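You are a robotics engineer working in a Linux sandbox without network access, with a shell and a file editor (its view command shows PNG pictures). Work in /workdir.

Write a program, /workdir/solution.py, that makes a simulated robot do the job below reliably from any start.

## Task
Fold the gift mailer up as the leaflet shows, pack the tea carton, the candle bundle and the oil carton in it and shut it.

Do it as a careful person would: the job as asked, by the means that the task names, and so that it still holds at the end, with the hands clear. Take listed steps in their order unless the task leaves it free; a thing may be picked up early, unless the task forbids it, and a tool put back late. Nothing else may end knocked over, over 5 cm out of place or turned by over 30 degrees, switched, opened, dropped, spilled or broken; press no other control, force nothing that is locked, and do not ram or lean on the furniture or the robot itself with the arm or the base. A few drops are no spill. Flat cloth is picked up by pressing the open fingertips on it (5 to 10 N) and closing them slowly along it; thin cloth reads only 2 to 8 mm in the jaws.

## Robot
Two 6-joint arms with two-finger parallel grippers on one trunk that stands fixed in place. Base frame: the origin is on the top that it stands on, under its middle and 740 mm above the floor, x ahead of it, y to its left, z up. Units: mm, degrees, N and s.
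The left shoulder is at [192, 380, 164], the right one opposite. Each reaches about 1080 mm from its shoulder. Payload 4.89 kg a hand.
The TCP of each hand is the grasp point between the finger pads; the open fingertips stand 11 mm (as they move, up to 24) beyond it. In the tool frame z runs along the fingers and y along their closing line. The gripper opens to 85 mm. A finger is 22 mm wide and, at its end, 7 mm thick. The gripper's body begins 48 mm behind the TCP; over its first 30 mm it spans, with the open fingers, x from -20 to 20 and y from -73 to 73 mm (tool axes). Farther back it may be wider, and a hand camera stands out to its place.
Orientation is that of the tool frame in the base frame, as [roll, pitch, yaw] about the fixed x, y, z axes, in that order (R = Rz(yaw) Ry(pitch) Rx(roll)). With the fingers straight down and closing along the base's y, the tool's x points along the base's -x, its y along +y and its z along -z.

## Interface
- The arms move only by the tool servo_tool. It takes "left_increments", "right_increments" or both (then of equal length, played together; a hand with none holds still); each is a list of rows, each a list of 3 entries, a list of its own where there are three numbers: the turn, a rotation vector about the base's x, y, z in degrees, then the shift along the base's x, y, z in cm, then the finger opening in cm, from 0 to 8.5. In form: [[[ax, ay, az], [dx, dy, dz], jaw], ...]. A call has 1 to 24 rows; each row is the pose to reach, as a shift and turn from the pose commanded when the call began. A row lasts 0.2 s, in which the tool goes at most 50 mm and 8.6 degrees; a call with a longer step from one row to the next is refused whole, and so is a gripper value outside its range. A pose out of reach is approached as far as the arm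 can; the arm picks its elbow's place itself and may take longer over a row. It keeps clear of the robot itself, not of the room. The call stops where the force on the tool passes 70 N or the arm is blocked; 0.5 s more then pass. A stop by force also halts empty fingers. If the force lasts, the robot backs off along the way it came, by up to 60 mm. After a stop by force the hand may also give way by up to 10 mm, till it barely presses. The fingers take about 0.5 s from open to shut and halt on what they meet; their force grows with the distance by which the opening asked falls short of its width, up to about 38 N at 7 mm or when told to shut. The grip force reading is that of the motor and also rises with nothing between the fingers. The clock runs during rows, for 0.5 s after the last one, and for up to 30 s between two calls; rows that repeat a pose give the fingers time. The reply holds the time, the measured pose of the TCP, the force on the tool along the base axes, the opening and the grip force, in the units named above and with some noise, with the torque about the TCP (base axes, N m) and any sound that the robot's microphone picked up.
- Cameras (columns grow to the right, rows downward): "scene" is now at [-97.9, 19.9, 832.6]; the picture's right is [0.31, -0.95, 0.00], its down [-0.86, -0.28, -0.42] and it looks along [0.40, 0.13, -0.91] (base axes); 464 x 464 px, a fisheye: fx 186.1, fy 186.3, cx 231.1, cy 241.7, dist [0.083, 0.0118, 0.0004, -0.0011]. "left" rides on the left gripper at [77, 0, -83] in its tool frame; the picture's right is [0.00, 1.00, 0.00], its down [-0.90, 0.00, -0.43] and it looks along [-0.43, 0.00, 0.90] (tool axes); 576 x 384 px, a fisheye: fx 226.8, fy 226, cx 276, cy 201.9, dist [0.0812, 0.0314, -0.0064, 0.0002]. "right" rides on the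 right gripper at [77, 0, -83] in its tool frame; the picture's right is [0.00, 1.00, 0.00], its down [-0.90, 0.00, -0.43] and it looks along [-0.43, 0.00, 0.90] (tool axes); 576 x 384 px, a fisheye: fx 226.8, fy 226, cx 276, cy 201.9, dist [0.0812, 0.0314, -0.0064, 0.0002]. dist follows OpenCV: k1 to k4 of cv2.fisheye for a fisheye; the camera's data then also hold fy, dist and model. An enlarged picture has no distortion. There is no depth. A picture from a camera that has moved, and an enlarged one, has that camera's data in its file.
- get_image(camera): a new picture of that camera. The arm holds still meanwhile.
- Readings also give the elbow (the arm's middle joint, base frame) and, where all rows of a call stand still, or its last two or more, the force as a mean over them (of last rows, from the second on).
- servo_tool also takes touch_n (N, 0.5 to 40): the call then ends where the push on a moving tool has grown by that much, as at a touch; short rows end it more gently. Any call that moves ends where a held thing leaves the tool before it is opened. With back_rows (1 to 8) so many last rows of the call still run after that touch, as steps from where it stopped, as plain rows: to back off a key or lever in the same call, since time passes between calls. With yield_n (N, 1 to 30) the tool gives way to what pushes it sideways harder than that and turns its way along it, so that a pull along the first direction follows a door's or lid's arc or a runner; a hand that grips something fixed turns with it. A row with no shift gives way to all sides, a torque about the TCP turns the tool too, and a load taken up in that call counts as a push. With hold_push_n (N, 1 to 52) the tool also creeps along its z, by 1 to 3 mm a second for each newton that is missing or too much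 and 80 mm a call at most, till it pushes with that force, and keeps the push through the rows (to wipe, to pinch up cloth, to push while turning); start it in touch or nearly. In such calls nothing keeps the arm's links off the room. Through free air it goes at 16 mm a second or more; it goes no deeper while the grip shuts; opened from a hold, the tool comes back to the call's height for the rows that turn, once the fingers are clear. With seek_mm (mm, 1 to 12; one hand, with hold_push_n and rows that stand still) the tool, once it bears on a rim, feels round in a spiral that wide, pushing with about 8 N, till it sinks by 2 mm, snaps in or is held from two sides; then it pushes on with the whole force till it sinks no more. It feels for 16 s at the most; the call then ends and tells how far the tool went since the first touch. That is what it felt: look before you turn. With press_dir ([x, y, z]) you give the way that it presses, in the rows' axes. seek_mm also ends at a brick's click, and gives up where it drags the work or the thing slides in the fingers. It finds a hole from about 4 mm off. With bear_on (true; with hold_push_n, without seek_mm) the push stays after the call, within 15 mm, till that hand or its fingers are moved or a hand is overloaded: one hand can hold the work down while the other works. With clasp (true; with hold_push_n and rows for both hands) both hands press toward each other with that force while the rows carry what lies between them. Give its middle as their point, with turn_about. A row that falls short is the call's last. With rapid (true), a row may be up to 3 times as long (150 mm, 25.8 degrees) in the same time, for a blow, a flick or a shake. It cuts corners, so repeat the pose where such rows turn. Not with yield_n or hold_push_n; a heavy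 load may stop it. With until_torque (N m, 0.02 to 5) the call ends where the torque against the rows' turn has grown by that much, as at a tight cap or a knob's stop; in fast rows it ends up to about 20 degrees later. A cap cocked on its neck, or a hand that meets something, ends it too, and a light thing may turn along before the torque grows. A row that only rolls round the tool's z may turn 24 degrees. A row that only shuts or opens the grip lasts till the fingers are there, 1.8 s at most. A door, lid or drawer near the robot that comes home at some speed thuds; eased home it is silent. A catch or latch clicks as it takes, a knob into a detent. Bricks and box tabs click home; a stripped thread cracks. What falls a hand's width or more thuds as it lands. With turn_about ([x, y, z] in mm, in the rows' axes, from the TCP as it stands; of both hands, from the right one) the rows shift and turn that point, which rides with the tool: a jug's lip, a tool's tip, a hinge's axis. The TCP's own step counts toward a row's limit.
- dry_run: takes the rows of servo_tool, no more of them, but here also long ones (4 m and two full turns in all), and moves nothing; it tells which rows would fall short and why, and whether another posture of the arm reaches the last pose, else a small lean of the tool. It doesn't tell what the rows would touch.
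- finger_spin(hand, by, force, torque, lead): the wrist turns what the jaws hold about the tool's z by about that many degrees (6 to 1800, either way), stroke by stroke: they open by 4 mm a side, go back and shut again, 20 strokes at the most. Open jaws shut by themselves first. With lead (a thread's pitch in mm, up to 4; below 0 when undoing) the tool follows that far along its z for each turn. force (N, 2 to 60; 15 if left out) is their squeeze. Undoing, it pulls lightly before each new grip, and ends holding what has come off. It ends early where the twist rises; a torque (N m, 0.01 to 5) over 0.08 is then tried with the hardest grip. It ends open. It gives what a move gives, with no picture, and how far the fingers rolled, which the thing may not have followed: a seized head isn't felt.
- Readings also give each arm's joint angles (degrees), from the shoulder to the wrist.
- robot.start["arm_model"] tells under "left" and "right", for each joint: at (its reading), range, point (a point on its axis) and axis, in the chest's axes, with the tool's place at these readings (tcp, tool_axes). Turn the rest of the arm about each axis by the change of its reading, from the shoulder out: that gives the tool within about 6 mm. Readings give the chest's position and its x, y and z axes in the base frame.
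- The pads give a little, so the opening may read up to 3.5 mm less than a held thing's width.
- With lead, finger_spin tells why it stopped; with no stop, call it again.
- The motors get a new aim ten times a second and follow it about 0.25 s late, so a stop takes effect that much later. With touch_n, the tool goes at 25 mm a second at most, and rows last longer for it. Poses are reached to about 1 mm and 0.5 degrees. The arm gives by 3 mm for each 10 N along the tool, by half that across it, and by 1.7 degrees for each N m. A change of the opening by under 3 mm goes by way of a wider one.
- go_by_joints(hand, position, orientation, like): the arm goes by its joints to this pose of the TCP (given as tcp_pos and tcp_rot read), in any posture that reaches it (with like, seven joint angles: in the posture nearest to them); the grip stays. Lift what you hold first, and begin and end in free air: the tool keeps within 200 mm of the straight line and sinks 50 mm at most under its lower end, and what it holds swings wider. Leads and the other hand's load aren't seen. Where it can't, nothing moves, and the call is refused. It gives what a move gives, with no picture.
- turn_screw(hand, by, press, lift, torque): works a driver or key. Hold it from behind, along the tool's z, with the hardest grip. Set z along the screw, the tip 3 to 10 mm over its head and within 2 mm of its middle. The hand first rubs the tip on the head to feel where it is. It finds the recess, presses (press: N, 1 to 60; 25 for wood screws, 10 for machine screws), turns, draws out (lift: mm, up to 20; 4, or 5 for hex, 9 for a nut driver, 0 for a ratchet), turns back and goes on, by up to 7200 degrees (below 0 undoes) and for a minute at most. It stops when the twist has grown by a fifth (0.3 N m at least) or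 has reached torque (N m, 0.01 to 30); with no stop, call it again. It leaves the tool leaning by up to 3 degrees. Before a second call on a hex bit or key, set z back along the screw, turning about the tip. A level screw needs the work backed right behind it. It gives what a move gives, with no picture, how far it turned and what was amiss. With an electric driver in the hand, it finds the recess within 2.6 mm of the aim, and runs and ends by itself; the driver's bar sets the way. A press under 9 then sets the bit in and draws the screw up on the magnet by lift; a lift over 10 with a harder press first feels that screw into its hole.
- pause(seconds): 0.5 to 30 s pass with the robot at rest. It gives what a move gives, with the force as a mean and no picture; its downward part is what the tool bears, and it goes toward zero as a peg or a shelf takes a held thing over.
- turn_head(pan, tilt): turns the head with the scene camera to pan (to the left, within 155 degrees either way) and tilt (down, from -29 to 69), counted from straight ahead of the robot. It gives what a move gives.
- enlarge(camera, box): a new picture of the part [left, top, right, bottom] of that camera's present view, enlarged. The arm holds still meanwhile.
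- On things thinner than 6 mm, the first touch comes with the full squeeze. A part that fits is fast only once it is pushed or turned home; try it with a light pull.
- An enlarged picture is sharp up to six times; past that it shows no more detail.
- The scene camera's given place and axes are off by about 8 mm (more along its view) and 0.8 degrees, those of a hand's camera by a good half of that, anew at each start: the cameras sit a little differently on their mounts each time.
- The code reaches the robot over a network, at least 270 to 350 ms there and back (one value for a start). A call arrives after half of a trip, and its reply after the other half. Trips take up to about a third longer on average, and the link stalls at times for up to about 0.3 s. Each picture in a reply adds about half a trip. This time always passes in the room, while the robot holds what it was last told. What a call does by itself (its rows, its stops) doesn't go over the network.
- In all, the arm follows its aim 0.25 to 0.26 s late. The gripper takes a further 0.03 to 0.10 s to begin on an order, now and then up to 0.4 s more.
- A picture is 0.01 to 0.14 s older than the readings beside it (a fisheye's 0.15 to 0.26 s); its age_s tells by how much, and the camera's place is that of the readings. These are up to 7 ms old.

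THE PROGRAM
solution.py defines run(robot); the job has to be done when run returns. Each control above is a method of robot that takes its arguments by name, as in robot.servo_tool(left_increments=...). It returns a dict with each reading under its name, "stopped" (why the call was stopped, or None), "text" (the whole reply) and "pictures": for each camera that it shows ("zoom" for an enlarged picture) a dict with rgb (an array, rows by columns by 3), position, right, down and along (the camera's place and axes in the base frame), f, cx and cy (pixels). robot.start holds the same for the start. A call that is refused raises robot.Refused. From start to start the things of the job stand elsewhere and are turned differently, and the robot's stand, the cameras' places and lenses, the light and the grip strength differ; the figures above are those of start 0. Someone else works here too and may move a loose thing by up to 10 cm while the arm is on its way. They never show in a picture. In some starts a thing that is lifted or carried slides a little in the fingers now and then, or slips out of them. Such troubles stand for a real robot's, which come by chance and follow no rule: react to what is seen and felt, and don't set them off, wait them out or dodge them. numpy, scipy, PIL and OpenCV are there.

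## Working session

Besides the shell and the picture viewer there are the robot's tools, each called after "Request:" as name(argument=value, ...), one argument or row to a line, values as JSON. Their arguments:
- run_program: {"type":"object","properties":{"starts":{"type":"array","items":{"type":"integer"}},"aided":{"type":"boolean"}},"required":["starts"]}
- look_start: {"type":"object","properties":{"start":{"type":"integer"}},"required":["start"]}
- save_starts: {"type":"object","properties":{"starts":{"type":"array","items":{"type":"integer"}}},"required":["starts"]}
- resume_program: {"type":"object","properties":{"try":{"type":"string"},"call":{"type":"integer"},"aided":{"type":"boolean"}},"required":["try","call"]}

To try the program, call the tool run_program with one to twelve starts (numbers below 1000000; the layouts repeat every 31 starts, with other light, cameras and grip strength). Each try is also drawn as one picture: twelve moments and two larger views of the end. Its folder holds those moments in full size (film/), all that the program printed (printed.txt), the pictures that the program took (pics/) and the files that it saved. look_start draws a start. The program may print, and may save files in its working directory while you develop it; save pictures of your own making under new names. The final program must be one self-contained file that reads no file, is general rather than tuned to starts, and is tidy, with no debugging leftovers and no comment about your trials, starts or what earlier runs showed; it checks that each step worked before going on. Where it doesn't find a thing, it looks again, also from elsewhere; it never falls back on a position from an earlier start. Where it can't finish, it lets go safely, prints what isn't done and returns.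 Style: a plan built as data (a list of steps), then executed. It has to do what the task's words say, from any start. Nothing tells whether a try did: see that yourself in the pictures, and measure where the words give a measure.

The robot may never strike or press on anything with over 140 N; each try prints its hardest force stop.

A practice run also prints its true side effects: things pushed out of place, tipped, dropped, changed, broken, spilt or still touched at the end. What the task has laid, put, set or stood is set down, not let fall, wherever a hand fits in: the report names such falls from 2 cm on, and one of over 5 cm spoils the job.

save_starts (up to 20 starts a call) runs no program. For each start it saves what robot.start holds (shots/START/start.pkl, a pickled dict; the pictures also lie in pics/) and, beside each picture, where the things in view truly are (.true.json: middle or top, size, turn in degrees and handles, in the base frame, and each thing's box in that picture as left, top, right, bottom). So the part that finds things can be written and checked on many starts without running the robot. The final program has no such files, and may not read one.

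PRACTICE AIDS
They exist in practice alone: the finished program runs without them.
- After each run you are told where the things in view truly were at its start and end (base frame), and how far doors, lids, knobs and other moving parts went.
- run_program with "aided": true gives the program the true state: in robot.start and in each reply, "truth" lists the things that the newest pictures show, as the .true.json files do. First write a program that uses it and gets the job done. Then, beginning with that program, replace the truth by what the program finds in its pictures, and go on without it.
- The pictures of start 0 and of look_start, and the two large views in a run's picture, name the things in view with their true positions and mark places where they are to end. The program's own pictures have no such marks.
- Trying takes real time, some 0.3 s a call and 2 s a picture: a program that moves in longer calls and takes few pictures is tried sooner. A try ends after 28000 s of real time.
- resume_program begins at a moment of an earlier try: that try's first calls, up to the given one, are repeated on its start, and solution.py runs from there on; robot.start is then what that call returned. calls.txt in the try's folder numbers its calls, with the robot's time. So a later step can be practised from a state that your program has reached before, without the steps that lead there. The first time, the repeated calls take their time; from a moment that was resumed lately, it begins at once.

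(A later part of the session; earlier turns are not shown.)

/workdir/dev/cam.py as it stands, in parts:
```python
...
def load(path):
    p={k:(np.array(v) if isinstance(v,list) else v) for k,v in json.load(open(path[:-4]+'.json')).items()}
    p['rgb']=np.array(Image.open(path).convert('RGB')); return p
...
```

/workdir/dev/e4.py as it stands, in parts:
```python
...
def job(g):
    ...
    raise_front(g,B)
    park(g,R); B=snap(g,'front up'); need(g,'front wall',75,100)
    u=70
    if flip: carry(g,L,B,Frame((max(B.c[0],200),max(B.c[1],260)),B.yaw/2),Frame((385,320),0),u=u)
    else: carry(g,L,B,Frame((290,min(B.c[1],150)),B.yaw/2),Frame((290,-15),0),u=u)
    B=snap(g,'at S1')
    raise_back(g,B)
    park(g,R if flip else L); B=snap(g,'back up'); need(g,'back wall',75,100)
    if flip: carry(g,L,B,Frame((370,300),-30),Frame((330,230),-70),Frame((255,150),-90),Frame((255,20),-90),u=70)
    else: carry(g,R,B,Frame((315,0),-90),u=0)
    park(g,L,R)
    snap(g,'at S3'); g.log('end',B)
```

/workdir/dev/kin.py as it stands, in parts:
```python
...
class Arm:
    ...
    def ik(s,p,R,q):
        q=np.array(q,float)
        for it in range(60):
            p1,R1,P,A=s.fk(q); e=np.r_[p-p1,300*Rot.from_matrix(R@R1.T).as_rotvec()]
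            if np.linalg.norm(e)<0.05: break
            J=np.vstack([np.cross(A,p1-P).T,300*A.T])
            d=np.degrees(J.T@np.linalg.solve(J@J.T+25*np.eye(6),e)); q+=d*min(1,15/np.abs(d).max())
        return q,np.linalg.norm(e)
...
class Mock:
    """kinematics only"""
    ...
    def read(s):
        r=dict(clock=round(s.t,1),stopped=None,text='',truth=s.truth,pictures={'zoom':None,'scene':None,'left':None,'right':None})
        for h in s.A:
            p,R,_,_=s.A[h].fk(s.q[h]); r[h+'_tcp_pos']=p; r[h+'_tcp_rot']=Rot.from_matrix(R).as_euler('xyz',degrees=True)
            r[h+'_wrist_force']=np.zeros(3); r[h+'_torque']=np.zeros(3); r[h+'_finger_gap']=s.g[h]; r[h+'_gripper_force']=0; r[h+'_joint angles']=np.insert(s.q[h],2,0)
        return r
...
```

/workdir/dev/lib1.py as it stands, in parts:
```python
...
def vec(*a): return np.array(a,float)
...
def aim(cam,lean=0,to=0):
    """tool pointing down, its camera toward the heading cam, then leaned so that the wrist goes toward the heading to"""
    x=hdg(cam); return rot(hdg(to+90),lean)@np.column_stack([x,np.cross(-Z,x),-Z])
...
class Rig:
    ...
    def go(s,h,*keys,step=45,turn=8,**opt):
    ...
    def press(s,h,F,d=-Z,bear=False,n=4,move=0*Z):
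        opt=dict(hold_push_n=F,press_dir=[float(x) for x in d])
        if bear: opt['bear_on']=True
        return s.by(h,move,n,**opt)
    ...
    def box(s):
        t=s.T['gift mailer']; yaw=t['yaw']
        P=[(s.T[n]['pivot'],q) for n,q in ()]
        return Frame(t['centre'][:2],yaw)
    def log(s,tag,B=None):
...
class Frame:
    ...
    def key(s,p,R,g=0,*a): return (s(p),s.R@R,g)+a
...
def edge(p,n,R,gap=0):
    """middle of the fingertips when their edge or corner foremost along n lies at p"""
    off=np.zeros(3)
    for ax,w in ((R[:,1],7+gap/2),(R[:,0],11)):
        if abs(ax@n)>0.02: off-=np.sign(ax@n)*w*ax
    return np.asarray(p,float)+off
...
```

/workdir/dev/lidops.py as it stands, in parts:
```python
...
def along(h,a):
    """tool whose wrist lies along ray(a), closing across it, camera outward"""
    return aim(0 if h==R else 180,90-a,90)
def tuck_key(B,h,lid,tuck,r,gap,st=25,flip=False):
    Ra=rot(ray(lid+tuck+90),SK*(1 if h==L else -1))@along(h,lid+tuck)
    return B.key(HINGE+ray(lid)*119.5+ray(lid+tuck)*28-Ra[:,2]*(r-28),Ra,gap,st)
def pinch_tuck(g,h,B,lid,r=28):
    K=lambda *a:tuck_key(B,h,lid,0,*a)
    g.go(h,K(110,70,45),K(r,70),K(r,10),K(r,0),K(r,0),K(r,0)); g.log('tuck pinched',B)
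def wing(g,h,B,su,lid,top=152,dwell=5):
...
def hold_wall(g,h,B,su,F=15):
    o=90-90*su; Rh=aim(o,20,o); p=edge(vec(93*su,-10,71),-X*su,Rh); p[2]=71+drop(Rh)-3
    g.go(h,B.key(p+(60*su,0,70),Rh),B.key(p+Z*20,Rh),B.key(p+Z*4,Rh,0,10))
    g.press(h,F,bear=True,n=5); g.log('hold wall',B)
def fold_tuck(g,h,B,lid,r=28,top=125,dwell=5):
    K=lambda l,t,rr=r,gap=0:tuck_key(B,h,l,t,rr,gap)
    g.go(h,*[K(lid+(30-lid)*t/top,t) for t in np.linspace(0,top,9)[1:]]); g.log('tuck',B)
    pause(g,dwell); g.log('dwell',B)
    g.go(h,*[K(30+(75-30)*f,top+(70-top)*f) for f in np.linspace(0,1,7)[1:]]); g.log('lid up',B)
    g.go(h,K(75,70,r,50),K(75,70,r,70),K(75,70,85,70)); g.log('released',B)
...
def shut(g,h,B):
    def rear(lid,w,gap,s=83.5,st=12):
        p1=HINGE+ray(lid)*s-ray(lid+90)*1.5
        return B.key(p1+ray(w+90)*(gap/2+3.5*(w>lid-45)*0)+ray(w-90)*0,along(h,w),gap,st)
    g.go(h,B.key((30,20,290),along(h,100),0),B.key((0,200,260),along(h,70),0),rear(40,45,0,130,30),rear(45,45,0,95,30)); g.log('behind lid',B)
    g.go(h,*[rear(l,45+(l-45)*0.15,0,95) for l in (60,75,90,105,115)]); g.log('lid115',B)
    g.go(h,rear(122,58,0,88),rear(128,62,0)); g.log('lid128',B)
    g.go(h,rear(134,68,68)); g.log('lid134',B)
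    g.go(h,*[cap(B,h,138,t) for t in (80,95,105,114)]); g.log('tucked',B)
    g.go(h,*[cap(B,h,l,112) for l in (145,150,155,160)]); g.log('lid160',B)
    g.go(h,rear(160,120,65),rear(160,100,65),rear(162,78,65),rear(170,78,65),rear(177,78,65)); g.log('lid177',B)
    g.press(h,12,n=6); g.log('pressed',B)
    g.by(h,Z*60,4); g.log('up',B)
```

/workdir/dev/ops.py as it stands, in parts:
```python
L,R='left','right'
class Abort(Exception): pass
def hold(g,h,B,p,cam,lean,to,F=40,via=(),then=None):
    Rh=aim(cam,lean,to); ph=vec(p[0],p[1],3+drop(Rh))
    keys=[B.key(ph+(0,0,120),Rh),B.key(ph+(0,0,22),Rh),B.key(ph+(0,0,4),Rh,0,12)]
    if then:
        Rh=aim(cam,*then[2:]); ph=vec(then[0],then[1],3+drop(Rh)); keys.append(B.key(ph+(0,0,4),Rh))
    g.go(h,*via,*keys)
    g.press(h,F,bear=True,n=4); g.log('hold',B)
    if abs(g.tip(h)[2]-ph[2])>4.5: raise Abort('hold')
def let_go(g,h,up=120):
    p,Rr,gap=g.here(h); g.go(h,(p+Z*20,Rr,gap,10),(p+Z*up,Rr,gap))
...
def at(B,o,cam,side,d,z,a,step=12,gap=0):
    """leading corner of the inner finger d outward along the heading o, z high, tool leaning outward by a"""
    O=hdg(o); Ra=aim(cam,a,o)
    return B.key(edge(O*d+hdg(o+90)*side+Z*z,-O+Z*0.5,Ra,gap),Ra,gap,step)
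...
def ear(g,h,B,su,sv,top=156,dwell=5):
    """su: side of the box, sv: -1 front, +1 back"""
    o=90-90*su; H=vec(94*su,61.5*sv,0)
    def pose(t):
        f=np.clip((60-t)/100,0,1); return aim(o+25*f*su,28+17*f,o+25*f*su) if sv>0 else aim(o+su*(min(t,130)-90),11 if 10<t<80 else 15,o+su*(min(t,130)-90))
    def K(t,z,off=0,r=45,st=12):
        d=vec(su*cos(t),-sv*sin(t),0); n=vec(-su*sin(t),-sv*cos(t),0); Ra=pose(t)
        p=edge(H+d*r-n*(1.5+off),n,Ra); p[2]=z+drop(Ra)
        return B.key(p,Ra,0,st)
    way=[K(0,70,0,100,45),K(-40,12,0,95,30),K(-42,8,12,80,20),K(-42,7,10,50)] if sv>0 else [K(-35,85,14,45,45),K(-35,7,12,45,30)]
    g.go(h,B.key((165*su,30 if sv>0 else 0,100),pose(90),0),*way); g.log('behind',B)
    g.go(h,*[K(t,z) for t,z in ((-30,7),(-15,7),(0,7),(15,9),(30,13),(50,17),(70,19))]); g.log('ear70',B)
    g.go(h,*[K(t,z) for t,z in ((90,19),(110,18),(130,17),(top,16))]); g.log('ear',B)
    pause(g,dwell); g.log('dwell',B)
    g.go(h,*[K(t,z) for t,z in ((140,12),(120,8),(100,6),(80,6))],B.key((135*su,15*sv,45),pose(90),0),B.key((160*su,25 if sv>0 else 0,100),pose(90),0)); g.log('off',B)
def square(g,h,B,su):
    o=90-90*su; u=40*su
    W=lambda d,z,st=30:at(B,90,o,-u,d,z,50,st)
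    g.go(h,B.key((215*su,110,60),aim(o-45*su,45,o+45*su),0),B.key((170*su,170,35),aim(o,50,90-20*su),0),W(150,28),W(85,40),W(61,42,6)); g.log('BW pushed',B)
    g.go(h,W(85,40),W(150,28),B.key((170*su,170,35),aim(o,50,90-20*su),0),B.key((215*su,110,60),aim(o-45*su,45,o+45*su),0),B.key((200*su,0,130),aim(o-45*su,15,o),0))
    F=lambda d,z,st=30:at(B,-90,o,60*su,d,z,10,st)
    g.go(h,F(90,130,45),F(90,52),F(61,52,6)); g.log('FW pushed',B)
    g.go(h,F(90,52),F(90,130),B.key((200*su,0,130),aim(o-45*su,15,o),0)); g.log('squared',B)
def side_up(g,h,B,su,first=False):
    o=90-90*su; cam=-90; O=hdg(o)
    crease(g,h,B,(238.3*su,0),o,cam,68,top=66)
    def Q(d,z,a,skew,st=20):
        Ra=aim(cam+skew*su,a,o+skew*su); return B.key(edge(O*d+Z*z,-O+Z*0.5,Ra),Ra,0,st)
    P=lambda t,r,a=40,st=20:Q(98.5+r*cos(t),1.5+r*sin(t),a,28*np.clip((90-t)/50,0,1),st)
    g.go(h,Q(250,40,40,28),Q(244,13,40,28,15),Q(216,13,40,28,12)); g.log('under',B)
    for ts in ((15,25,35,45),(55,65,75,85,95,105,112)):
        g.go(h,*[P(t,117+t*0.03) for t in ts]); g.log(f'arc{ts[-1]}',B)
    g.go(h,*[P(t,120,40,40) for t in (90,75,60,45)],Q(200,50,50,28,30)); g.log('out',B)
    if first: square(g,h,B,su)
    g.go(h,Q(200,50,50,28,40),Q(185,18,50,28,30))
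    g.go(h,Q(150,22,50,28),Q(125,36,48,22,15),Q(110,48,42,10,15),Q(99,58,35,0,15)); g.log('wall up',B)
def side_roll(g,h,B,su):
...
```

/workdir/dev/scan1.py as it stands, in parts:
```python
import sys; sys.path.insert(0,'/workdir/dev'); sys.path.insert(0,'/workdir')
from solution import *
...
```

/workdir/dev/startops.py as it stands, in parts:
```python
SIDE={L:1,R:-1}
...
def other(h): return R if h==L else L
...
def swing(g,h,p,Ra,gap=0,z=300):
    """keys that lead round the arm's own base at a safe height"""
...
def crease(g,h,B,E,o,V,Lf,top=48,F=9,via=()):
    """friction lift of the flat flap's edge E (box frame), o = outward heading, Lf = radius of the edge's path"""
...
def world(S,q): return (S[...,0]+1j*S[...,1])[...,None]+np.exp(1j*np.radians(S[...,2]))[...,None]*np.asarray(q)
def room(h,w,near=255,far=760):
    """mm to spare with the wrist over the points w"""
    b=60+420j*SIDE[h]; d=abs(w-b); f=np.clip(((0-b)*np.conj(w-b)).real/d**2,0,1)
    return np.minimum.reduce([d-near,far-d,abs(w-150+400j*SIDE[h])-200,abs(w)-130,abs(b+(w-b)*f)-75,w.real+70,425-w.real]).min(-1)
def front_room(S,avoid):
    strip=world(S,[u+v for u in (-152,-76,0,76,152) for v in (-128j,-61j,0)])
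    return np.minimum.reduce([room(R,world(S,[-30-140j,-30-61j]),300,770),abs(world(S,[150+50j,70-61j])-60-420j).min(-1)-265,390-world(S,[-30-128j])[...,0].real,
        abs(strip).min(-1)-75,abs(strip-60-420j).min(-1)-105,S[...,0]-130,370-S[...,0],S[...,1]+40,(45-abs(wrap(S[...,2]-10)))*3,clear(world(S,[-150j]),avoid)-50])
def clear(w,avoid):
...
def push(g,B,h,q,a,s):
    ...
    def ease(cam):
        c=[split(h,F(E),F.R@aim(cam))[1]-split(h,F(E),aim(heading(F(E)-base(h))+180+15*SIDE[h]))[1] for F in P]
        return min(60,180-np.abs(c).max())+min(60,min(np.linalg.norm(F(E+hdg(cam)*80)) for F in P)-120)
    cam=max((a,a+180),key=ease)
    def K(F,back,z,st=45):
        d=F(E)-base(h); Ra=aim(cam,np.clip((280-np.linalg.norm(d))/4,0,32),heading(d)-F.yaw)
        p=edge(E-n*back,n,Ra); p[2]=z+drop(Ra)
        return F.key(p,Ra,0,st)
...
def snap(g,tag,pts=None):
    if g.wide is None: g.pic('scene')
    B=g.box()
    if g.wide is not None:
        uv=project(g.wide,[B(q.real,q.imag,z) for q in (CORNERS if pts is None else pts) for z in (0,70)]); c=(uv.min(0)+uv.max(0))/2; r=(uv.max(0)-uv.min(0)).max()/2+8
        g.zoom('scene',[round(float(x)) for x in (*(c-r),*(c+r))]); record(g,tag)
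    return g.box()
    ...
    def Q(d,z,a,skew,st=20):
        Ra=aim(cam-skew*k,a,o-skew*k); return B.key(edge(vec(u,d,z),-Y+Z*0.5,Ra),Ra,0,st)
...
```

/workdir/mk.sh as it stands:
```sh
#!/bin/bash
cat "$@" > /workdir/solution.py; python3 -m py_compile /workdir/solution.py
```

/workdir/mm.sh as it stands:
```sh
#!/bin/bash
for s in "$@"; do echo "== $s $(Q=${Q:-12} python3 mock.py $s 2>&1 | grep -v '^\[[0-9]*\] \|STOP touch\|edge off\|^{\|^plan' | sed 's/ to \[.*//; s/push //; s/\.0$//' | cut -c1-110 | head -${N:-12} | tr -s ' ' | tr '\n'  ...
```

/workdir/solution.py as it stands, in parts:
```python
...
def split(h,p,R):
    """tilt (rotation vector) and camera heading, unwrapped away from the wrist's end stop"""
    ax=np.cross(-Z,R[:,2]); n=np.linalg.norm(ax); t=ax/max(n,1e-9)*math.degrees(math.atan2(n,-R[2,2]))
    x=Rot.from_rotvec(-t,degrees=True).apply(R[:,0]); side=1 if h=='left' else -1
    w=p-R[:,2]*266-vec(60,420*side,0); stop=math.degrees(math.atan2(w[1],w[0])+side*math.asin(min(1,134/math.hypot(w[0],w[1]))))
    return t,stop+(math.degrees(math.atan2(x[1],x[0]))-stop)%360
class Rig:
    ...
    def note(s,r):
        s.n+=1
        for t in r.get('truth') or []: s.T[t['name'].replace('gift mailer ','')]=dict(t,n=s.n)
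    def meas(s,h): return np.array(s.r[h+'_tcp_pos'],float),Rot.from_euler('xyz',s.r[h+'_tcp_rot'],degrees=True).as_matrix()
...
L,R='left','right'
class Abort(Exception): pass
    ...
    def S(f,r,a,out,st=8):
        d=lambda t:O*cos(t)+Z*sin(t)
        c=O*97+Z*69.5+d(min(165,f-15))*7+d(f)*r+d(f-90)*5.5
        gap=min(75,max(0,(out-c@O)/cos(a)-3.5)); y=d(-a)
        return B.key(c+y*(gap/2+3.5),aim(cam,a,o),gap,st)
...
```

```bash
cd /workdir && python3 - <<'E'
s=open('dev/startops.py').read()
s=s.replace("abs(w)-130,abs(b+","abs(w)-155,abs(b+")
s=s.replace("        abs(strip).min(-1)-75,","        abs(world(S,[-107-135j,-107-61j])).min(-1)-110,abs(strip).min(-1)-75,")
s=s.replace("return min(60,180-np.abs(c).max())+min","return min(45,180-np.abs(c).max())*4+min")
open('dev/startops.py','w').write(s)
E
./mk.sh dev/lib1.py dev/ops.py dev/startops.py dev/e4.py; (N=18 ./mm.sh 22 29 6 24 0 1 2 4 5 7 8 10 11 13 > /tmp/a.txt & N=18 ./mm.sh 14 15 16 18 19 20 21 23 25 26 27 28 9 > /tmp/b.txt; wait); cat /tmp/a.txt /tmp/b.txt | cut -c1-420; rm -f snap_*.json
```

```text
== 22 [ 36. -175. -80.] -135 right (137+171j) 147 256 [ 62. -102. -34.] -68 left (-60+311j) -90 64 [ 44. -148. -27.] -107 right (205-56j) 90 320 [ 98. -42. 27.] -48 right (-152-92j) 0 128 [162. 7. 48.] 20 
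== 29 [ 198. 299. -175.] -390 left (-137+171j) 33 224 [144. 257. 144.] -268 left (152+92j) 180 224 [315. 167. 160.] -314 left (-146+200j) 0 192 [266. 203. 128.] -219 left (152-92j) 180 224 [312. 72. 91.] -107 left (-205-56j) 90 256 [216. 60. 48.] 20 
== 6 [ 107. -189. -85.] -150 right (152+92j) 180 224 [ 64. 1. -69.] -146 right (205-56j) 90 256 [157. 25. -27.] -71 left (70-128j) 90 256 [225. 206. 6.] 32 
== 24 [ 54. -183. -101.] -198 right (82+288j) 180 128 [ 54. -166. -80.] -133 right (146+200j) 180 192 [ 27. -111. -48.] -103 right (70-128j) 90 256 [155. 34. -15.] -73 left (30-128j) 90 224 [200. 240. -0.] 22 
== 0 [206. 221. 106.] -176 left (152-92j) 180 192 [206. 101. 74.] -57 left (205+56j) 270 192 [244. 34. 40.] 44 
== 1 [315. 292. 89.] -102 left (-205-56j) 90 160 [255. 278. 62.] -43 left (205+56j) 270 128 [276. 230. 39.] 40 
== 2 [248. 364. 109.] -162 left (-205-56j) 90 128 [208. 335. 88.] -140 left (205+56j) 270 288 [273. 241. 36.] 42 
== 4 [305. 256. 99.] -132 left (-205-56j) 90 192 [237. 230. 67.] -72 left (205+56j) 270 160 [264. 172. 38.] 47 
== 5 [247. 394. 96.] -123 left (152-92j) 180 128 [241. 314. 75.] -85 left (205+56j) 270 192 [280. 247. 41.] 38 
== 7 [329. 342. 80.] -75 left (-205-56j) 90 128 [280. 336. 59.] -10 left (205+56j) 270 96 [295. 300. 42.] 32 
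== 8 [266. 335. 73.] -54 left (205+56j) 270 192 [303. 267. 39.] 30 
== 10 [245. 303. 57.] -37 left (205+56j) 270 128 [261. 253. 34.] 34 
== 11 [256. 377. 68.] -39 left (205+56j) 270 192 [287. 306. 34.] 17 
== 13 [272. 354. 108.] -159 left (-205-56j) 90 160 [220. 322. 81.] -119 left (205+56j) 270 256 [273. 234. 36.] 45 
== 14 [270. 313. 80.] -75 left (152-92j) 180 128 [242. 238. 59.] -46 left (205+56j) 270 128 [259. 189. 36.] 43 
== 15 [310. 286. 100.] -135 left (-205-56j) 90 192 [242. 259. 68.] -72 left (205+56j) 270 160 [271. 201. 39.] 41 
== 16 [251. 420. 160.] -315 left (152-92j) 180 288 [378. 298. 112.] -171 right (-137+171j) 33 96 [351. 310. 95.] -119 left (205+56j) 270 128 [394. 280. 72.] -116 left (-205-56j) 90 224 [310. 294. 35.] 31 
== 18 [258. 344. 67.] -39 left (205+56j) 270 160 [286. 285. 39.] 35 
== 19 [234. 363. 120.] -195 left (82+288j) 180 64 [239. 356. 131.] -227 left (152-92j) 180 256 [291. 207. 88.] -99 left (152-92j) 180 288 [215. 48. 40.] 36 
== 20 [348. 237. 106.] -153 left (-137+171j) 33 64 [330. 246. 94.] -118 left (-205-56j) 90 224 [248. 227. 57.] -33 left (205+56j) 270 96 [262. 190. 40.] 35 
== 21 [288. 266. 63.] -24 left (205+56j) 270 128  !! 4: left elbow 1  !! 5: left elbow 2 [309. 218. 40.] 20 
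== 23 [294. 341. 76.] -63 left (205+56j) 270 96 [319. 311. 59.] -23 left (-205-56j) 90 64 [295. 315. 48.] 19 
== 25 [260. 238. 118.] -189 left (152-92j) 180 320 [265. 43. 65.] -29 left (205+56j) 270 128 [288. -4. 42.] 36 
== 26 [266. 351. 59.] -13 left (205+56j) 270 128 [284. 302. 36.] 20 
== 27 [200. 227. 113.] -182 left (152-92j) 180 224 [211. 88. 76.] -62 left (205+56j) 270 192 [251. 22. 42.] 39 
== 28 [290. 260. 70.] -45 left (205+56j) 270 96 [312. 227. 53.] -5 left (-110-127j) 90 32 [294. 235. 48.] 20 
== 9 [332. 233. 114.] -177 left (152-92j) 180 96 [349. 175. 98.] -129 left (238+0j) 180 128 [351. 62. 84.] -86 left (-205-56j) 90 256 [254. 62. 41.] 42 
```

```bash
cd /workdir && for r in 037 038 039 040 041 042 043; do echo "--- $r"; sed -n '/^def job/,$p' runs/${r}_start0/solution.py; done; cut -c1-200 runs/043_start0/printed.txt | sed 's/ L:.*| / /' | head -40
```

```text
--- 037
--- 038
def job(g):
    g.pic('scene'); B=g.box()
    back_wall(g,B); B=g.box()
    ear(g,R,B,1,1); ear(g,R,B,1,-1)
    g.go(L,B.key((-35,-28,10),aim(-90,18,180)))
    let_go(g,L); g.go(L,B.key((-170,10,130),aim(180,15,180)))
    B=g.box(); hold(g,R,B,(30,0),0,18,0)
    ear(g,L,B,-1,1); ear(g,L,B,-1,-1)
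    g.zoom('scene',[160,130,320,290])
--- 039
def job(g):
    g.pic('scene'); B=g.box()
    let_go(g,L,22); g.go(L,B.key((-35,-28,25),aim(-90,18,180)),B.key((-35,-28,120),aim(-90,18,180)),B.key((-170,10,130),aim(180,15,180)))
    B=g.box(); hold(g,R,B,(30,0),0,18,0)
    ear(g,L,B,-1,1); ear(g,L,B,-1,-1)
    side_up(g,L,B,-1,True)
    side_roll(g,L,B,-1)
    g.zoom('scene',[160,130,320,290])
--- 040
def job(g):
    g.pic('scene'); B=g.box(); g.g[L]=0; g.log('start',B)
    for F in (15,25,35,45):
        g.press(L,F,n=8); g.log(f'press{F}',B)
        if 'click' in g.r['text']: print(g.r['text']); break
    g.pic('left')
    p,V,_=g.here(L)
    g.go(L,(p+Z*3,V,40),(p+Z*3,V,40),(p+Z*80,V,40)); g.pic(L); g.log('open',B)
    g.zoom('scene',[160,130,320,290])
--- 041
def job(g):
    g.pic('scene'); B=g.box(); g.g[L]=0; g.log('start',B)
    p,V,_=g.here(L); p=B.inv(p)
    g.go(L,B.key(p,aim(-90),13),B.key(p,aim(-90),13)); g.log('loose',B)
    V=aim(-90,20,-90)
    g.go(L,B.key((p[0],18,24),V,13)); g.log('leaned',B)
    g.go(L,B.key((p[0],18,24),V,8.5),B.key((p[0],18,24),V,8.5)); g.log('light',B); print(g.r['left_gripper_force'])
    for F in (15,25,35,45):
        g.press(L,F,n=6); g.log(f'press{F}',B)
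        if 'click' in g.r['text']: print(g.r['text']); break
    g.pic('left')
    p,V,_=g.here(L)
    g.go(L,(p+Z*3,V,40),(p+Z*3,V,40),(p+Z*80,V,40)); g.pic(L); g.log('open',B)
    g.zoom('scene',[160,130,320,290])
--- 042
def job(g):
    g.pic('scene'); B=g.box()
    g.go(L,B.key((-170,0,150),aim(-90,15,180)))
    let_go(g,R); g.go(R,B.key((200,0,130),aim(-90,5,0)))
    hold(g,L,B,(-31,0),-90,16,180)
    side_up(g,R,B,1)
    side_roll(g,R,B,1)
    let_go(g,L); g.both([B.key((-260,20,200),aim(-90))],[B.key((260,20,200),aim(-90))])
    g.zoom('scene',[160,130,320,290]); g.log('end',B)
--- 043
def job(g):
    g.pic('scene'); B=g.box()
    g.go(L,B.key((-190,0,150),aim(180,15,180)))
    let_go(g,R); g.go(R,B.key((200,0,130),aim(-90,5,0)))
    hold(g,L,B,(-45,-3),180,8,180)
    side_up(g,R,B,1)
    side_roll(g,R,B,1)
    let_go(g,L); g.both([B.key((-260,20,200),aim(-90))],[B.key((260,20,200),aim(-90))])
    g.zoom('scene',[160,130,320,290]); g.log('end',B)
[6] hold t=398.9 304,-22,2 y-90 t0 BW=89 FW=90 LBE=90 LFE=90 LIW=98 LOW=90 LWT=82 L=-28 RFE=90 RLWG=-1
[9] table t=404.2 304,-23,2 y-90 t0 BW=89 FW=90 LBE=90 LFE=90 LIW=98 LOW=90 LWT=82 L=-28 RFE=90
[10] edge t=405.7 304,-23,2 y-90 t0 BW=89 FW=90 LBE=90 LFE=90 LIW=98 LOW=90 LWT=82 L=-28 RBE=75
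[12] lifted t=412.9 305,-22,2 y-90 t0 BW=89 FW=90 LBE=90 LFE=90 LIW=98 LOW=90 LWT=82 RBE=75 RFE=90 RIW=55
[13] let go t=414.9 305,-23,2 y-90 t0 BW=89 FW=90 LBE=90 LFE=90 LIW=98 LOW=90 LWT=82 L=-28 RFE=90 RIW=24
[14] under t=418.1 305,-23,2 y-90 t0 BW=89 FW=90 LBE=90 LFE=90 LIW=98 LOW=90 LWT=82 L=-28 RBE=75 RIW=28 ROW=2
[15] arc45 t=420.4 305,-23,2 y-90 t0 BW=88 FW=90 LBE=90 LFE=90 LIW=98 LOW=90 LWT=82 RBE=76 RFE=90 RIW=48 ROW=20
[16] arc112 t=424.0 305,-23,2 y-90 t0 BW=86 FW=90 LBE=90 LFE=90 LIW=98 LOW=90 LWT=82 RBE=89 RFE=90 RIW=46 ROW=88
[17] out t=426.9 305,-23,2 y-90 t0 BW=86 FW=90 LBE=90 LFE=90 LIW=98 LOW=90 LWT=82 RBE=89 RFE=90 RIW=25 ROW=41
[19] wall up t=431.0 305,-23,2 y-90 t0 BW=86 FW=90 LBE=90 LFE=90 LIW=98 LOW=90 LWT=82 RBE=91 RFE=91 RIW=24 ROW=90
[20] roll195 t=434.3 305,-23,2 y-90 t0 BW=86 FW=90 LBE=90 LFE=90 LIW=98 LOW=90 LWT=82 RBE=92 RFE=90 RIW=54 ROW=90
STOP stopped in row 7 (right hand): the held thing left the tool; the commanded pose is now the measured one
[21] roll255 t=437.0 305,-23,2 y-90 t0 BW=86 FW=90 LBE=90 LFE=90 LIW=98 LOW=90 LWT=82 RBE=90 RFE=90 RIW=59 ROW=89
[22] light t=439.2 311,-24,2 y-87 t0 BW=86 FW=90 LBE=90 LFE=90 LIW=98 LOW=90 LWT=82 RBE=90 RFE=90 RIW=108 ROW=90
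[23] press20 t=441.4 311,-24,2 y-87 t0 BW=86 FW=90 LBE=90 LFE=90 LIW=98 LOW=90 LWT=82 RBE=90 RFE=90 RIW=110 ROW=90
[24] press25 t=443.4 311,-24,2 y-87 t0 BW=86 FW=90 LBE=90 LFE=90 LIW=98 LOW=90 LWT=82 RBE=90 RFE=90 RIW=101 ROW=90 <<click>
click, click
[25] open t=445.2 311,-24,2 y-87 t0 BW=86 FW=90 LBE=90 LFE=90 LIW=98 LOW=90 LWT=82 RBE=90 RFE=90 RIW=100 ROW=90
[28] end t=450.7 310,-23,2 y-87 t0 LBE=90 LIW=98 LOW=90 LWT=82 RBE=90 RFE=90 RIW=100 RLWG=-1 ROW=90 RWT=80
```

```bash
cd /workdir && python3 - <<'E'
s=open('dev/ops.py').read()
s=s.replace("crease(g,h,B,(238.3*su,0),o,cam,68,top=66)","crease(g,h,B,(238.3*su,0),o,aim(cam),68,top=66)")
s=s.replace("g.go(h,Q(250,40,40,28),Q(244,13,40,28,15),Q(216,13,40,28,12)); g.log('under',B)\n    for ts in ((15,25,35,45)","g.go(h,Q(252,40,40,28),Q(246,11,40,28,15),Q(232,12,40,28,6),P(11,126,40,8),P(18,120,40,12)); g.log('under',B)\n    for ts in ((25,35,45)")
a=s.index('def square'); b=s.index('def side_up')
s=s[:a]+'''def square(g,h,B,su):
    o=90-90*su; u=55*su; Rs=aim(o-SQ*su,53,90-SQ*su)
    W=lambda d,z,st=30,du=0:B.key(edge(vec(u+du*su,d,z),-Y+Z*0.5,Rs),Rs,0,st)
    way=[B.key((215*su,100,60),aim(o-45*su,45,o+45*su),0),W(125,32,30,110),W(105,32)]
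    g.go(h,*way,W(80,40),W(61,42,6)); g.log('BW pushed',B)
    g.go(h,W(80,40),*way[::-1],B.key((200*su,0,130),aim(o-45*su,15,o),0))
    F=lambda d,z,st=30:at(B,-90,o,60*su,d,z,10,st)
    g.go(h,F(90,130,45),F(90,52),F(61,52,6)); g.log('FW pushed',B)
    g.go(h,F(90,52),F(90,130),B.key((200*su,0,130),aim(o-45*su,15,o),0)); g.log('squared',B)
SQ=25
'''+s[b:]
open('dev/ops.py','w').write(s)
s=open('dev/e4.py').read()
s=s.replace("    snap(g,'at S3'); g.log('end',B)\n","    sides(g); lid(g)\n")
s+='''NEAR=[u+v for u in (-240,240) for v in (-70j,70j)]+[200j]
def steady(g,h,B,u=30,lean=18):
    su=-SIDE[h]; o=90-90*su
    hold(g,h,B,(u*su,0),o,lean,o,via=swing(g,h,B(u*su,0,170),B.R@aim(o,lean,o),z=220))
def aside(g,h,B):
    su=-SIDE[h]; g.go(h,*swing(g,h,B(230*su,0,190),B.R@aim(-90+45*su,10,90-90*su),z=190))
def sides(g):
    B=snap(g,'at S3',NEAR)
    for h in (R,L):
        su=-SIDE[h]; steady(g,other(h),B); aside(g,h,B); B=snap(g,'held',NEAR)
        ear(g,h,B,su,1); ear(g,h,B,su,-1); aside(g,h,B); B=snap(g,'ears',NEAR)
        if h==R: let_go(g,L); aside(g,L,B)
    side_up(g,L,B,-1,True); side_roll(g,L,B,-1); aside(g,L,B); B=snap(g,'left locked',NEAR)
    let_go(g,R); aside(g,R,B); steady(g,L,B,45,8); B=snap(g,'held',NEAR)
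    side_up(g,R,B,1); side_roll(g,R,B,1); let_go(g,L); aside(g,R,B); aside(g,L,B); B=snap(g,'both locked',NEAR); g.log('end',B)
def lid(g):
    B=g.box(); lid=58
    for a,b,su in ((L,R,1),(R,L,-1)):
        g.go(a,B.key((-120*su,150,290),along(a,lid),70))
        pinch_tuck(g,a,B,lid)
        wing(g,b,B,su,lid); snap(g,'wing',NEAR)
        if a==L:
            g.go(a,tuck_key(B,a,lid,0,28,60),tuck_key(B,a,lid,0,110,60),B.key((-220*su,120,280),along(a,lid),0)); g.log('released',B)
    hold_wall(g,L,B,-1)
    fold_tuck(g,R,B,lid); snap(g,'tuck',NEAR)
    shut(g,R,B)
    let_go(g,L); aside(g,R,B); aside(g,L,B)
    snap(g,'shut',NEAR); g.log('end',B)
'''
open('dev/e4.py','w').write(s)
E
./mk.sh dev/lib1.py dev/ops.py dev/startops.py dev/lidops.py dev/e4.py; Q=12 python3 mock.py 4 | grep -A1 '!!' | cut -c1-130 | grep -v '^--' | sed 's/ L:.*//' | head -30; echo; Q=12 python3 mock.py 22 | grep -A1 '!!' | cut -c1-130 | grep -v '^--'| sed 's/ L:.*//' | head -70;  rm -f snap_*.json
```

```text
   !! 93: right.cam-leaflet -21, right.palm-leaflet -21, right.w3-leaflet 4
[115] behind t=330.2
   !! 94: right.cam-leaflet -4, right.palm-leaflet 5
[116] ear70 t=333.9
   !! 97: right.cam-mast 4
[120] behind t=350.0
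   !! 108: left elbow 1
[134] ear70 t=391.3
   !! 109: left elbow 1
[135] ear t=393.8
   !! 110: left elbow 0
[137] off t=401.9
   !! 112: left elbow -0
[139] ear70 t=411.7
   !! 114: left elbow 2
[142] off t=423.5
   !! 116: left elbow -1
   !! 117: left elbow -1
[146] table t=432.2
   !! 118: left elbow -1
[147] edge t=434.1
   !! 119: left elbow 0
[148] edge t=435.4
   !! 120: left elbow 1
[149] edge t=436.7
   !! 121: left elbow 1
[150] edge t=438.0
   !! 122: left elbow 1
[151] edge t=439.3
   !! 123: left elbow 2
[153] lifted t=446.5
   !! 128: left.cam-own sh 12
[157] arc112 t=457.9
   !! 129: left.cam-own sh 11
[158] out t=460.8
   !! 130: left.w2-leaflet -43, left.w3-leaflet -40, left.palm-leaflet -21
[159] BW pushed t=464.9
   !! 131: left.w2-leaflet -43, left.w3-leaflet -40, left.palm-leaflet -21
[161] FW pushed t=472.7
   !! 135: left elbow -1
[164] wall up t=481.0
   !! 136: left elbow -0
[165] roll195 t=483.7
   !! 164: right elbow 0
[195] wall up t=551.1
   !! 165: right elbow 2
[196] roll195 t=553.8
   !! 194: right.palm-leaflet -14, right.w2-leaflet -0, right.w3-leaflet 3
[232] behind lid t=652.3
   !! 195: right.palm-leaflet 12
[233] lid115 t=656.0
```

```bash
cd /workdir && for s in 6 22 24; do python3 -c "
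import json
for t in json.load(open('shots/$s/pics/000_scene.true.json'))['things']:
    if 'leaflet' in t['name']: print(t)
"; done; cat > dev/scan2.py <<'E'
import sys,io,contextlib,re; sys.path.insert(0,'/workdir/dev'); sys.path.insert(0,'/workdir')
from kin import *
import solution as S
Mock.flip=True; Mock.quiet=15
def trial(x,y,yaw):
    q={h:Arm(h).ik(np.array([300,700*s,354.]),S.aim(180),[40*s,0,100,100,90,40*s])[0] for h,s in (('left',1),('right',-1))}
    m=Mock(q,[dict(name='gift mailer',centre=[x,y,2],yaw=yaw,tilt=0)],gap=(0,0)); g=S.Rig(m); g.wide=None
    o=io.StringIO()
    with contextlib.redirect_stdout(o): S.sides(g); S.lid(g)
    w={}; L=o.getvalue().split('\n')
    for i,l in enumerate(L):
        if '!!' in l:
            tag=next((re.sub(r'\[\d+\] | t=.*','',k) for k in L[i:] if k.startswith('[')),'')
            for it in l.split(':',1)[1].split(','):
                k,v=it.strip().rsplit(' ',1); k=re.sub(r'\..*-','-',k)
                if k not in w or float(v)<w[k][0]: w[k]=(float(v),tag)
    print((x,y,yaw),w,flush=True)
for a in sys.argv[1:]: trial(*map(float,a.split(',')))
E
(python3 dev/scan2.py 300,190,-120 320,200,-110 320,240,-120 > /tmp/a.txt & python3 dev/scan2.py 290,150,-130 340,260,-105 280,130,-112 > /tmp/b.txt; wait); cat /tmp/a.txt /tmp/b.txt
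```

```text
{'name': 'mailer leaflet', 'centre': [562.0, -203.0, 133.0], 'size': [420.0, 193.0, 265.0], 'yaw': -87.0, 'tilt': 0, 'foot_top_z': [0.0, 265.0], 'box': [148, 126, 246, 212]}
{'name': 'mailer leaflet', 'centre': [500.0, -85.0, 133.0], 'size': [420.0, 193.0, 265.0], 'yaw': -88.0, 'tilt': 0, 'foot_top_z': [0.0, 265.0], 'box': [170, 156, 264, 229]}
{'name': 'mailer leaflet', 'centre': [549.0, -205.0, 133.0], 'size': [420.0, 193.0, 265.0], 'yaw': -82.0, 'tilt': 0, 'foot_top_z': [0.0, 265.0], 'box': [52, 185, 142, 298]}
(300.0, 190.0, -120.0) {'L-R.cam': (-20.0, 'behind'), 'left-own sh': (-45.0, 'behind'), 'left-own up': (-38.0, 'behind'), 'left elbow': (-11.0, 'ear70'), 'left-leaflet': (-3.0, 'BW pushed'), 'right elbow': (-6.0, 'under'), 'right joint2': (-1.0, 'under'), 'right-own up': (-0.0, 'under'), 'right-leaflet': (-20.0, 'behind lid'), 'L-R.w2': (10.0, 'lid160'), 'L-R.w3': (13.0, 'lid160')}
(320.0, 200.0, -110.0) {'right-leaflet': (-39.0, 'behind lid'), 'L-R.cam': (3.0, 'behind'), 'left-own sh': (-44.0, 'behind'), 'left-own up': (-37.0, 'behind'), 'left elbow': (-11.0, 'ear70'), 'right elbow': (0.0, 'under'), 'left-leaflet': (6.0, 'tuck pinched'), 'L-R.w2': (14.0, 'lid160')}
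(320.0, 240.0, -120.0) {'L-R.cam': (-44.0, 'behind'), 'L-R.w2': (-21.0, 'behind'), 'L-R.w3': (-12.0, 'ear70'), 'left-own sh': (-43.0, 'behind'), 'left-own up': (-36.0, 'behind'), 'left elbow': (-10.0, 'ear70'), 'left-frontwall': (10.0, 'BW pushed'), 'left joint2': (-2.0, 'light'), 'right-leaflet': (-22.0, 'behind lid'), 'L-R.w1': (3.0, 'lid160')}
(290.0, 150.0, -130.0) {'right elbow': (-11.0, 'under'), 'right joint2': (0.0, 'behind'), 'right-own up': (-31.0, 'under'), 'L-R.cam': (3.0, 'behind'), 'left-own up': (-25.0, 'behind'), 'left-own sh': (-23.0, 'behind'), 'left elbow': (-10.0, 'behind'), 'left-leaflet': (-43.0, 'BW pushed'), 'left joint2': (2.0, 'light'), 'right-mast': (-2.0, 'table'), 'right-own sh': (-28.0, 'under'), 'right fast joint': (-28.0, 'out'), 'right-leaflet': (8.0, 'behind lid')}
(340.0, 260.0, -105.0) {'right-leaflet': (-22.0, 'behind'), 'L-R.cam': (-30.0, 'behind'), 'L-R.w2': (-5.0, 'lid160'), 'left-own sh': (-56.0, 'behind'), 'left-own up': (-49.0, 'behind'), 'left elbow': (-11.0, 'ear70'), 'right-frontwall': (-9.0, 'behind lid'), 'L-R.w3': (1.0, 'lid160')}
(280.0, 130.0, -112.0) {'right elbow': (-13.0, 'under'), 'right-mast': (12.0, 'ear70'), 'left-own up': (-31.0, 'ear70'), 'left-own sh': (-32.0, 'ear70'), 'left elbow': (-11.0, 'ear70'), 'left-leaflet': (-22.0, 'BW pushed'), 'left joint2': (-2.0, 'light'), 'right-own up': (-44.0, 'under'), 'right-own sh': (-40.0, 'under'), 'right joint2': (-1.0, 'wall up'), 'right-leaflet': (-18.0, 'behind lid')}
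```

```bash
cd /workdir && python3 - <<'E'
s=open('dev/ops.py').read()
a=s.index('def square'); b=s.index('def side_up')
s=s[:a]+'''def square(g,h,B,su):
    V=aim(90-90*su)
    g.go(h,B.key((175*su,0,110),aim(90-135*su,15,90-90*su)))
    for v in (-34,30):
        g.go(h,B.key((96*su,v,90),V),B.key((96*su,v,72),V,0,10),B.key((96*su,v,65.5),V,0,3)); g.press(h,6,n=5); g.log('squared',B)
        g.go(h,B.key((96*su,v,90),V,0,15))
    g.go(h,B.key((175*su,0,110),aim(90-135*su,15,90-90*su)))
'''+s[b:]
s=s.replace("return aim(o+25*f*su,28+17*f,o+25*f*su) if sv>0","return aim(o,26+19*f,o) if sv>0")
s=s.replace("way=[K(0,70,0,100,45),K(-40,12,0,95,30),K(-42,8,12,80,20),K(-42,7,10,50)] if sv>0","way=[B.key((215*su,85,60),pose(-40)),B.key((180*su,112,16),pose(-40),0,30),B.key((128*su,112,15),pose(-40),0,20)] if sv>0")
s=s.replace("aim(cam+skew*su,a,o+skew*su)","aim(cam+skew*su*1.3,a,o+skew*su*1.3)")
open('dev/ops.py','w').write(s)
s=open('dev/lidops.py').read()
s=s.replace("B.key((0,200,260),along(h,70),0),rear(40,45,0,130,30),rear(45,45,0,95,30))","B.key((0,150,260),along(h,75),0),rear(46,60,0,140,30),rear(48,60,0,98,30))")
s=s.replace("rear(l,45+(l-45)*0.15,0,95) for l in (60,75,90,105,115)","rear(l,58,0,95) for l in (60,75,90,105,115)")
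open('dev/lidops.py','w').write(s)
E
./mk.sh dev/lib1.py dev/ops.py dev/startops.py dev/lidops.py dev/e4.py
(python3 dev/scan2.py 265,0,-90 275,0,-90 > /tmp/a.txt & python3 dev/scan2.py 285,0,-90 315,0,-90 > /tmp/b.txt; wait); cat /tmp/a.txt /tmp/b.txt
```

```text
(265.0, 0.0, -90.0) {'right-leaflet': (1.0, 'behind'), 'left elbow': (1.0, 'wall up'), 'right elbow': (1.0, 'wall up')}
(275.0, 0.0, -90.0) {'right-leaflet': (-7.0, 'behind'), 'left-leaflet': (15.0, 'behind')}
(285.0, 0.0, -90.0) {'right-leaflet': (-15.0, 'behind'), 'left-leaflet': (8.0, 'behind')}
(315.0, 0.0, -90.0) {'right-leaflet': (-21.0, 'behind'), 'left-leaflet': (-3.0, 'ear70')}
```

```bash
cd /workdir && sed -i 's/return aim(o,26+19\*f,o) if sv>0/return aim(o-8*f*su,26+19*f,o-8*f*su) if sv>0/' dev/ops.py && sed -i 's/Frame((255,150),-90),Frame((255,20),-90)/Frame((262,150),-90),Frame((268,0),-90)/' dev/e4.py && cat >> dev/e4.py <<'E'
def run(robot):
    g=Rig(robot)
    try: job(g)
    except Abort as e: print('ABORT',e)
    print(('.'*150+'\n')*0)
E
./mk.sh dev/lib1.py dev/ops.py dev/startops.py dev/lidops.py dev/e4.py; N=30 ./mm.sh 22 6
```

```text
== 22 [ 36. -175. -80.] -135 right (137+171j) 147 256 [ 62. -102. -34.] -68 left (-60+311j) -90 64 [ 44. -148. -27.] -107 right (205-56j) 90 320 [ 98. -42. 27.] -48 right (-152-92j) 0 128 [162. 7. 48.] 20  !! 93: right.palm-leaflet 6  !! 94: right elbow 2  !! 108: left elbow 2  !! 139: left elbow 1  !! 168: right elbow 1  !! 198: right.palm-leaflet 10  
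== 6 [ 107. -189. -85.] -150 right (152+92j) 180 224 [ 64. 1. -69.] -146 right (205-56j) 90 256 [157. 25. -27.] -71 left (70-128j) 90 256 [225. 206. 6.] 32  !! 90: right.palm-leaflet 6  !! 91: right elbow 2  !! 105: left elbow 2  !! 136: left elbow 1  !! 165: right elbow 1  !! 195: right.palm-leaflet 10  
```

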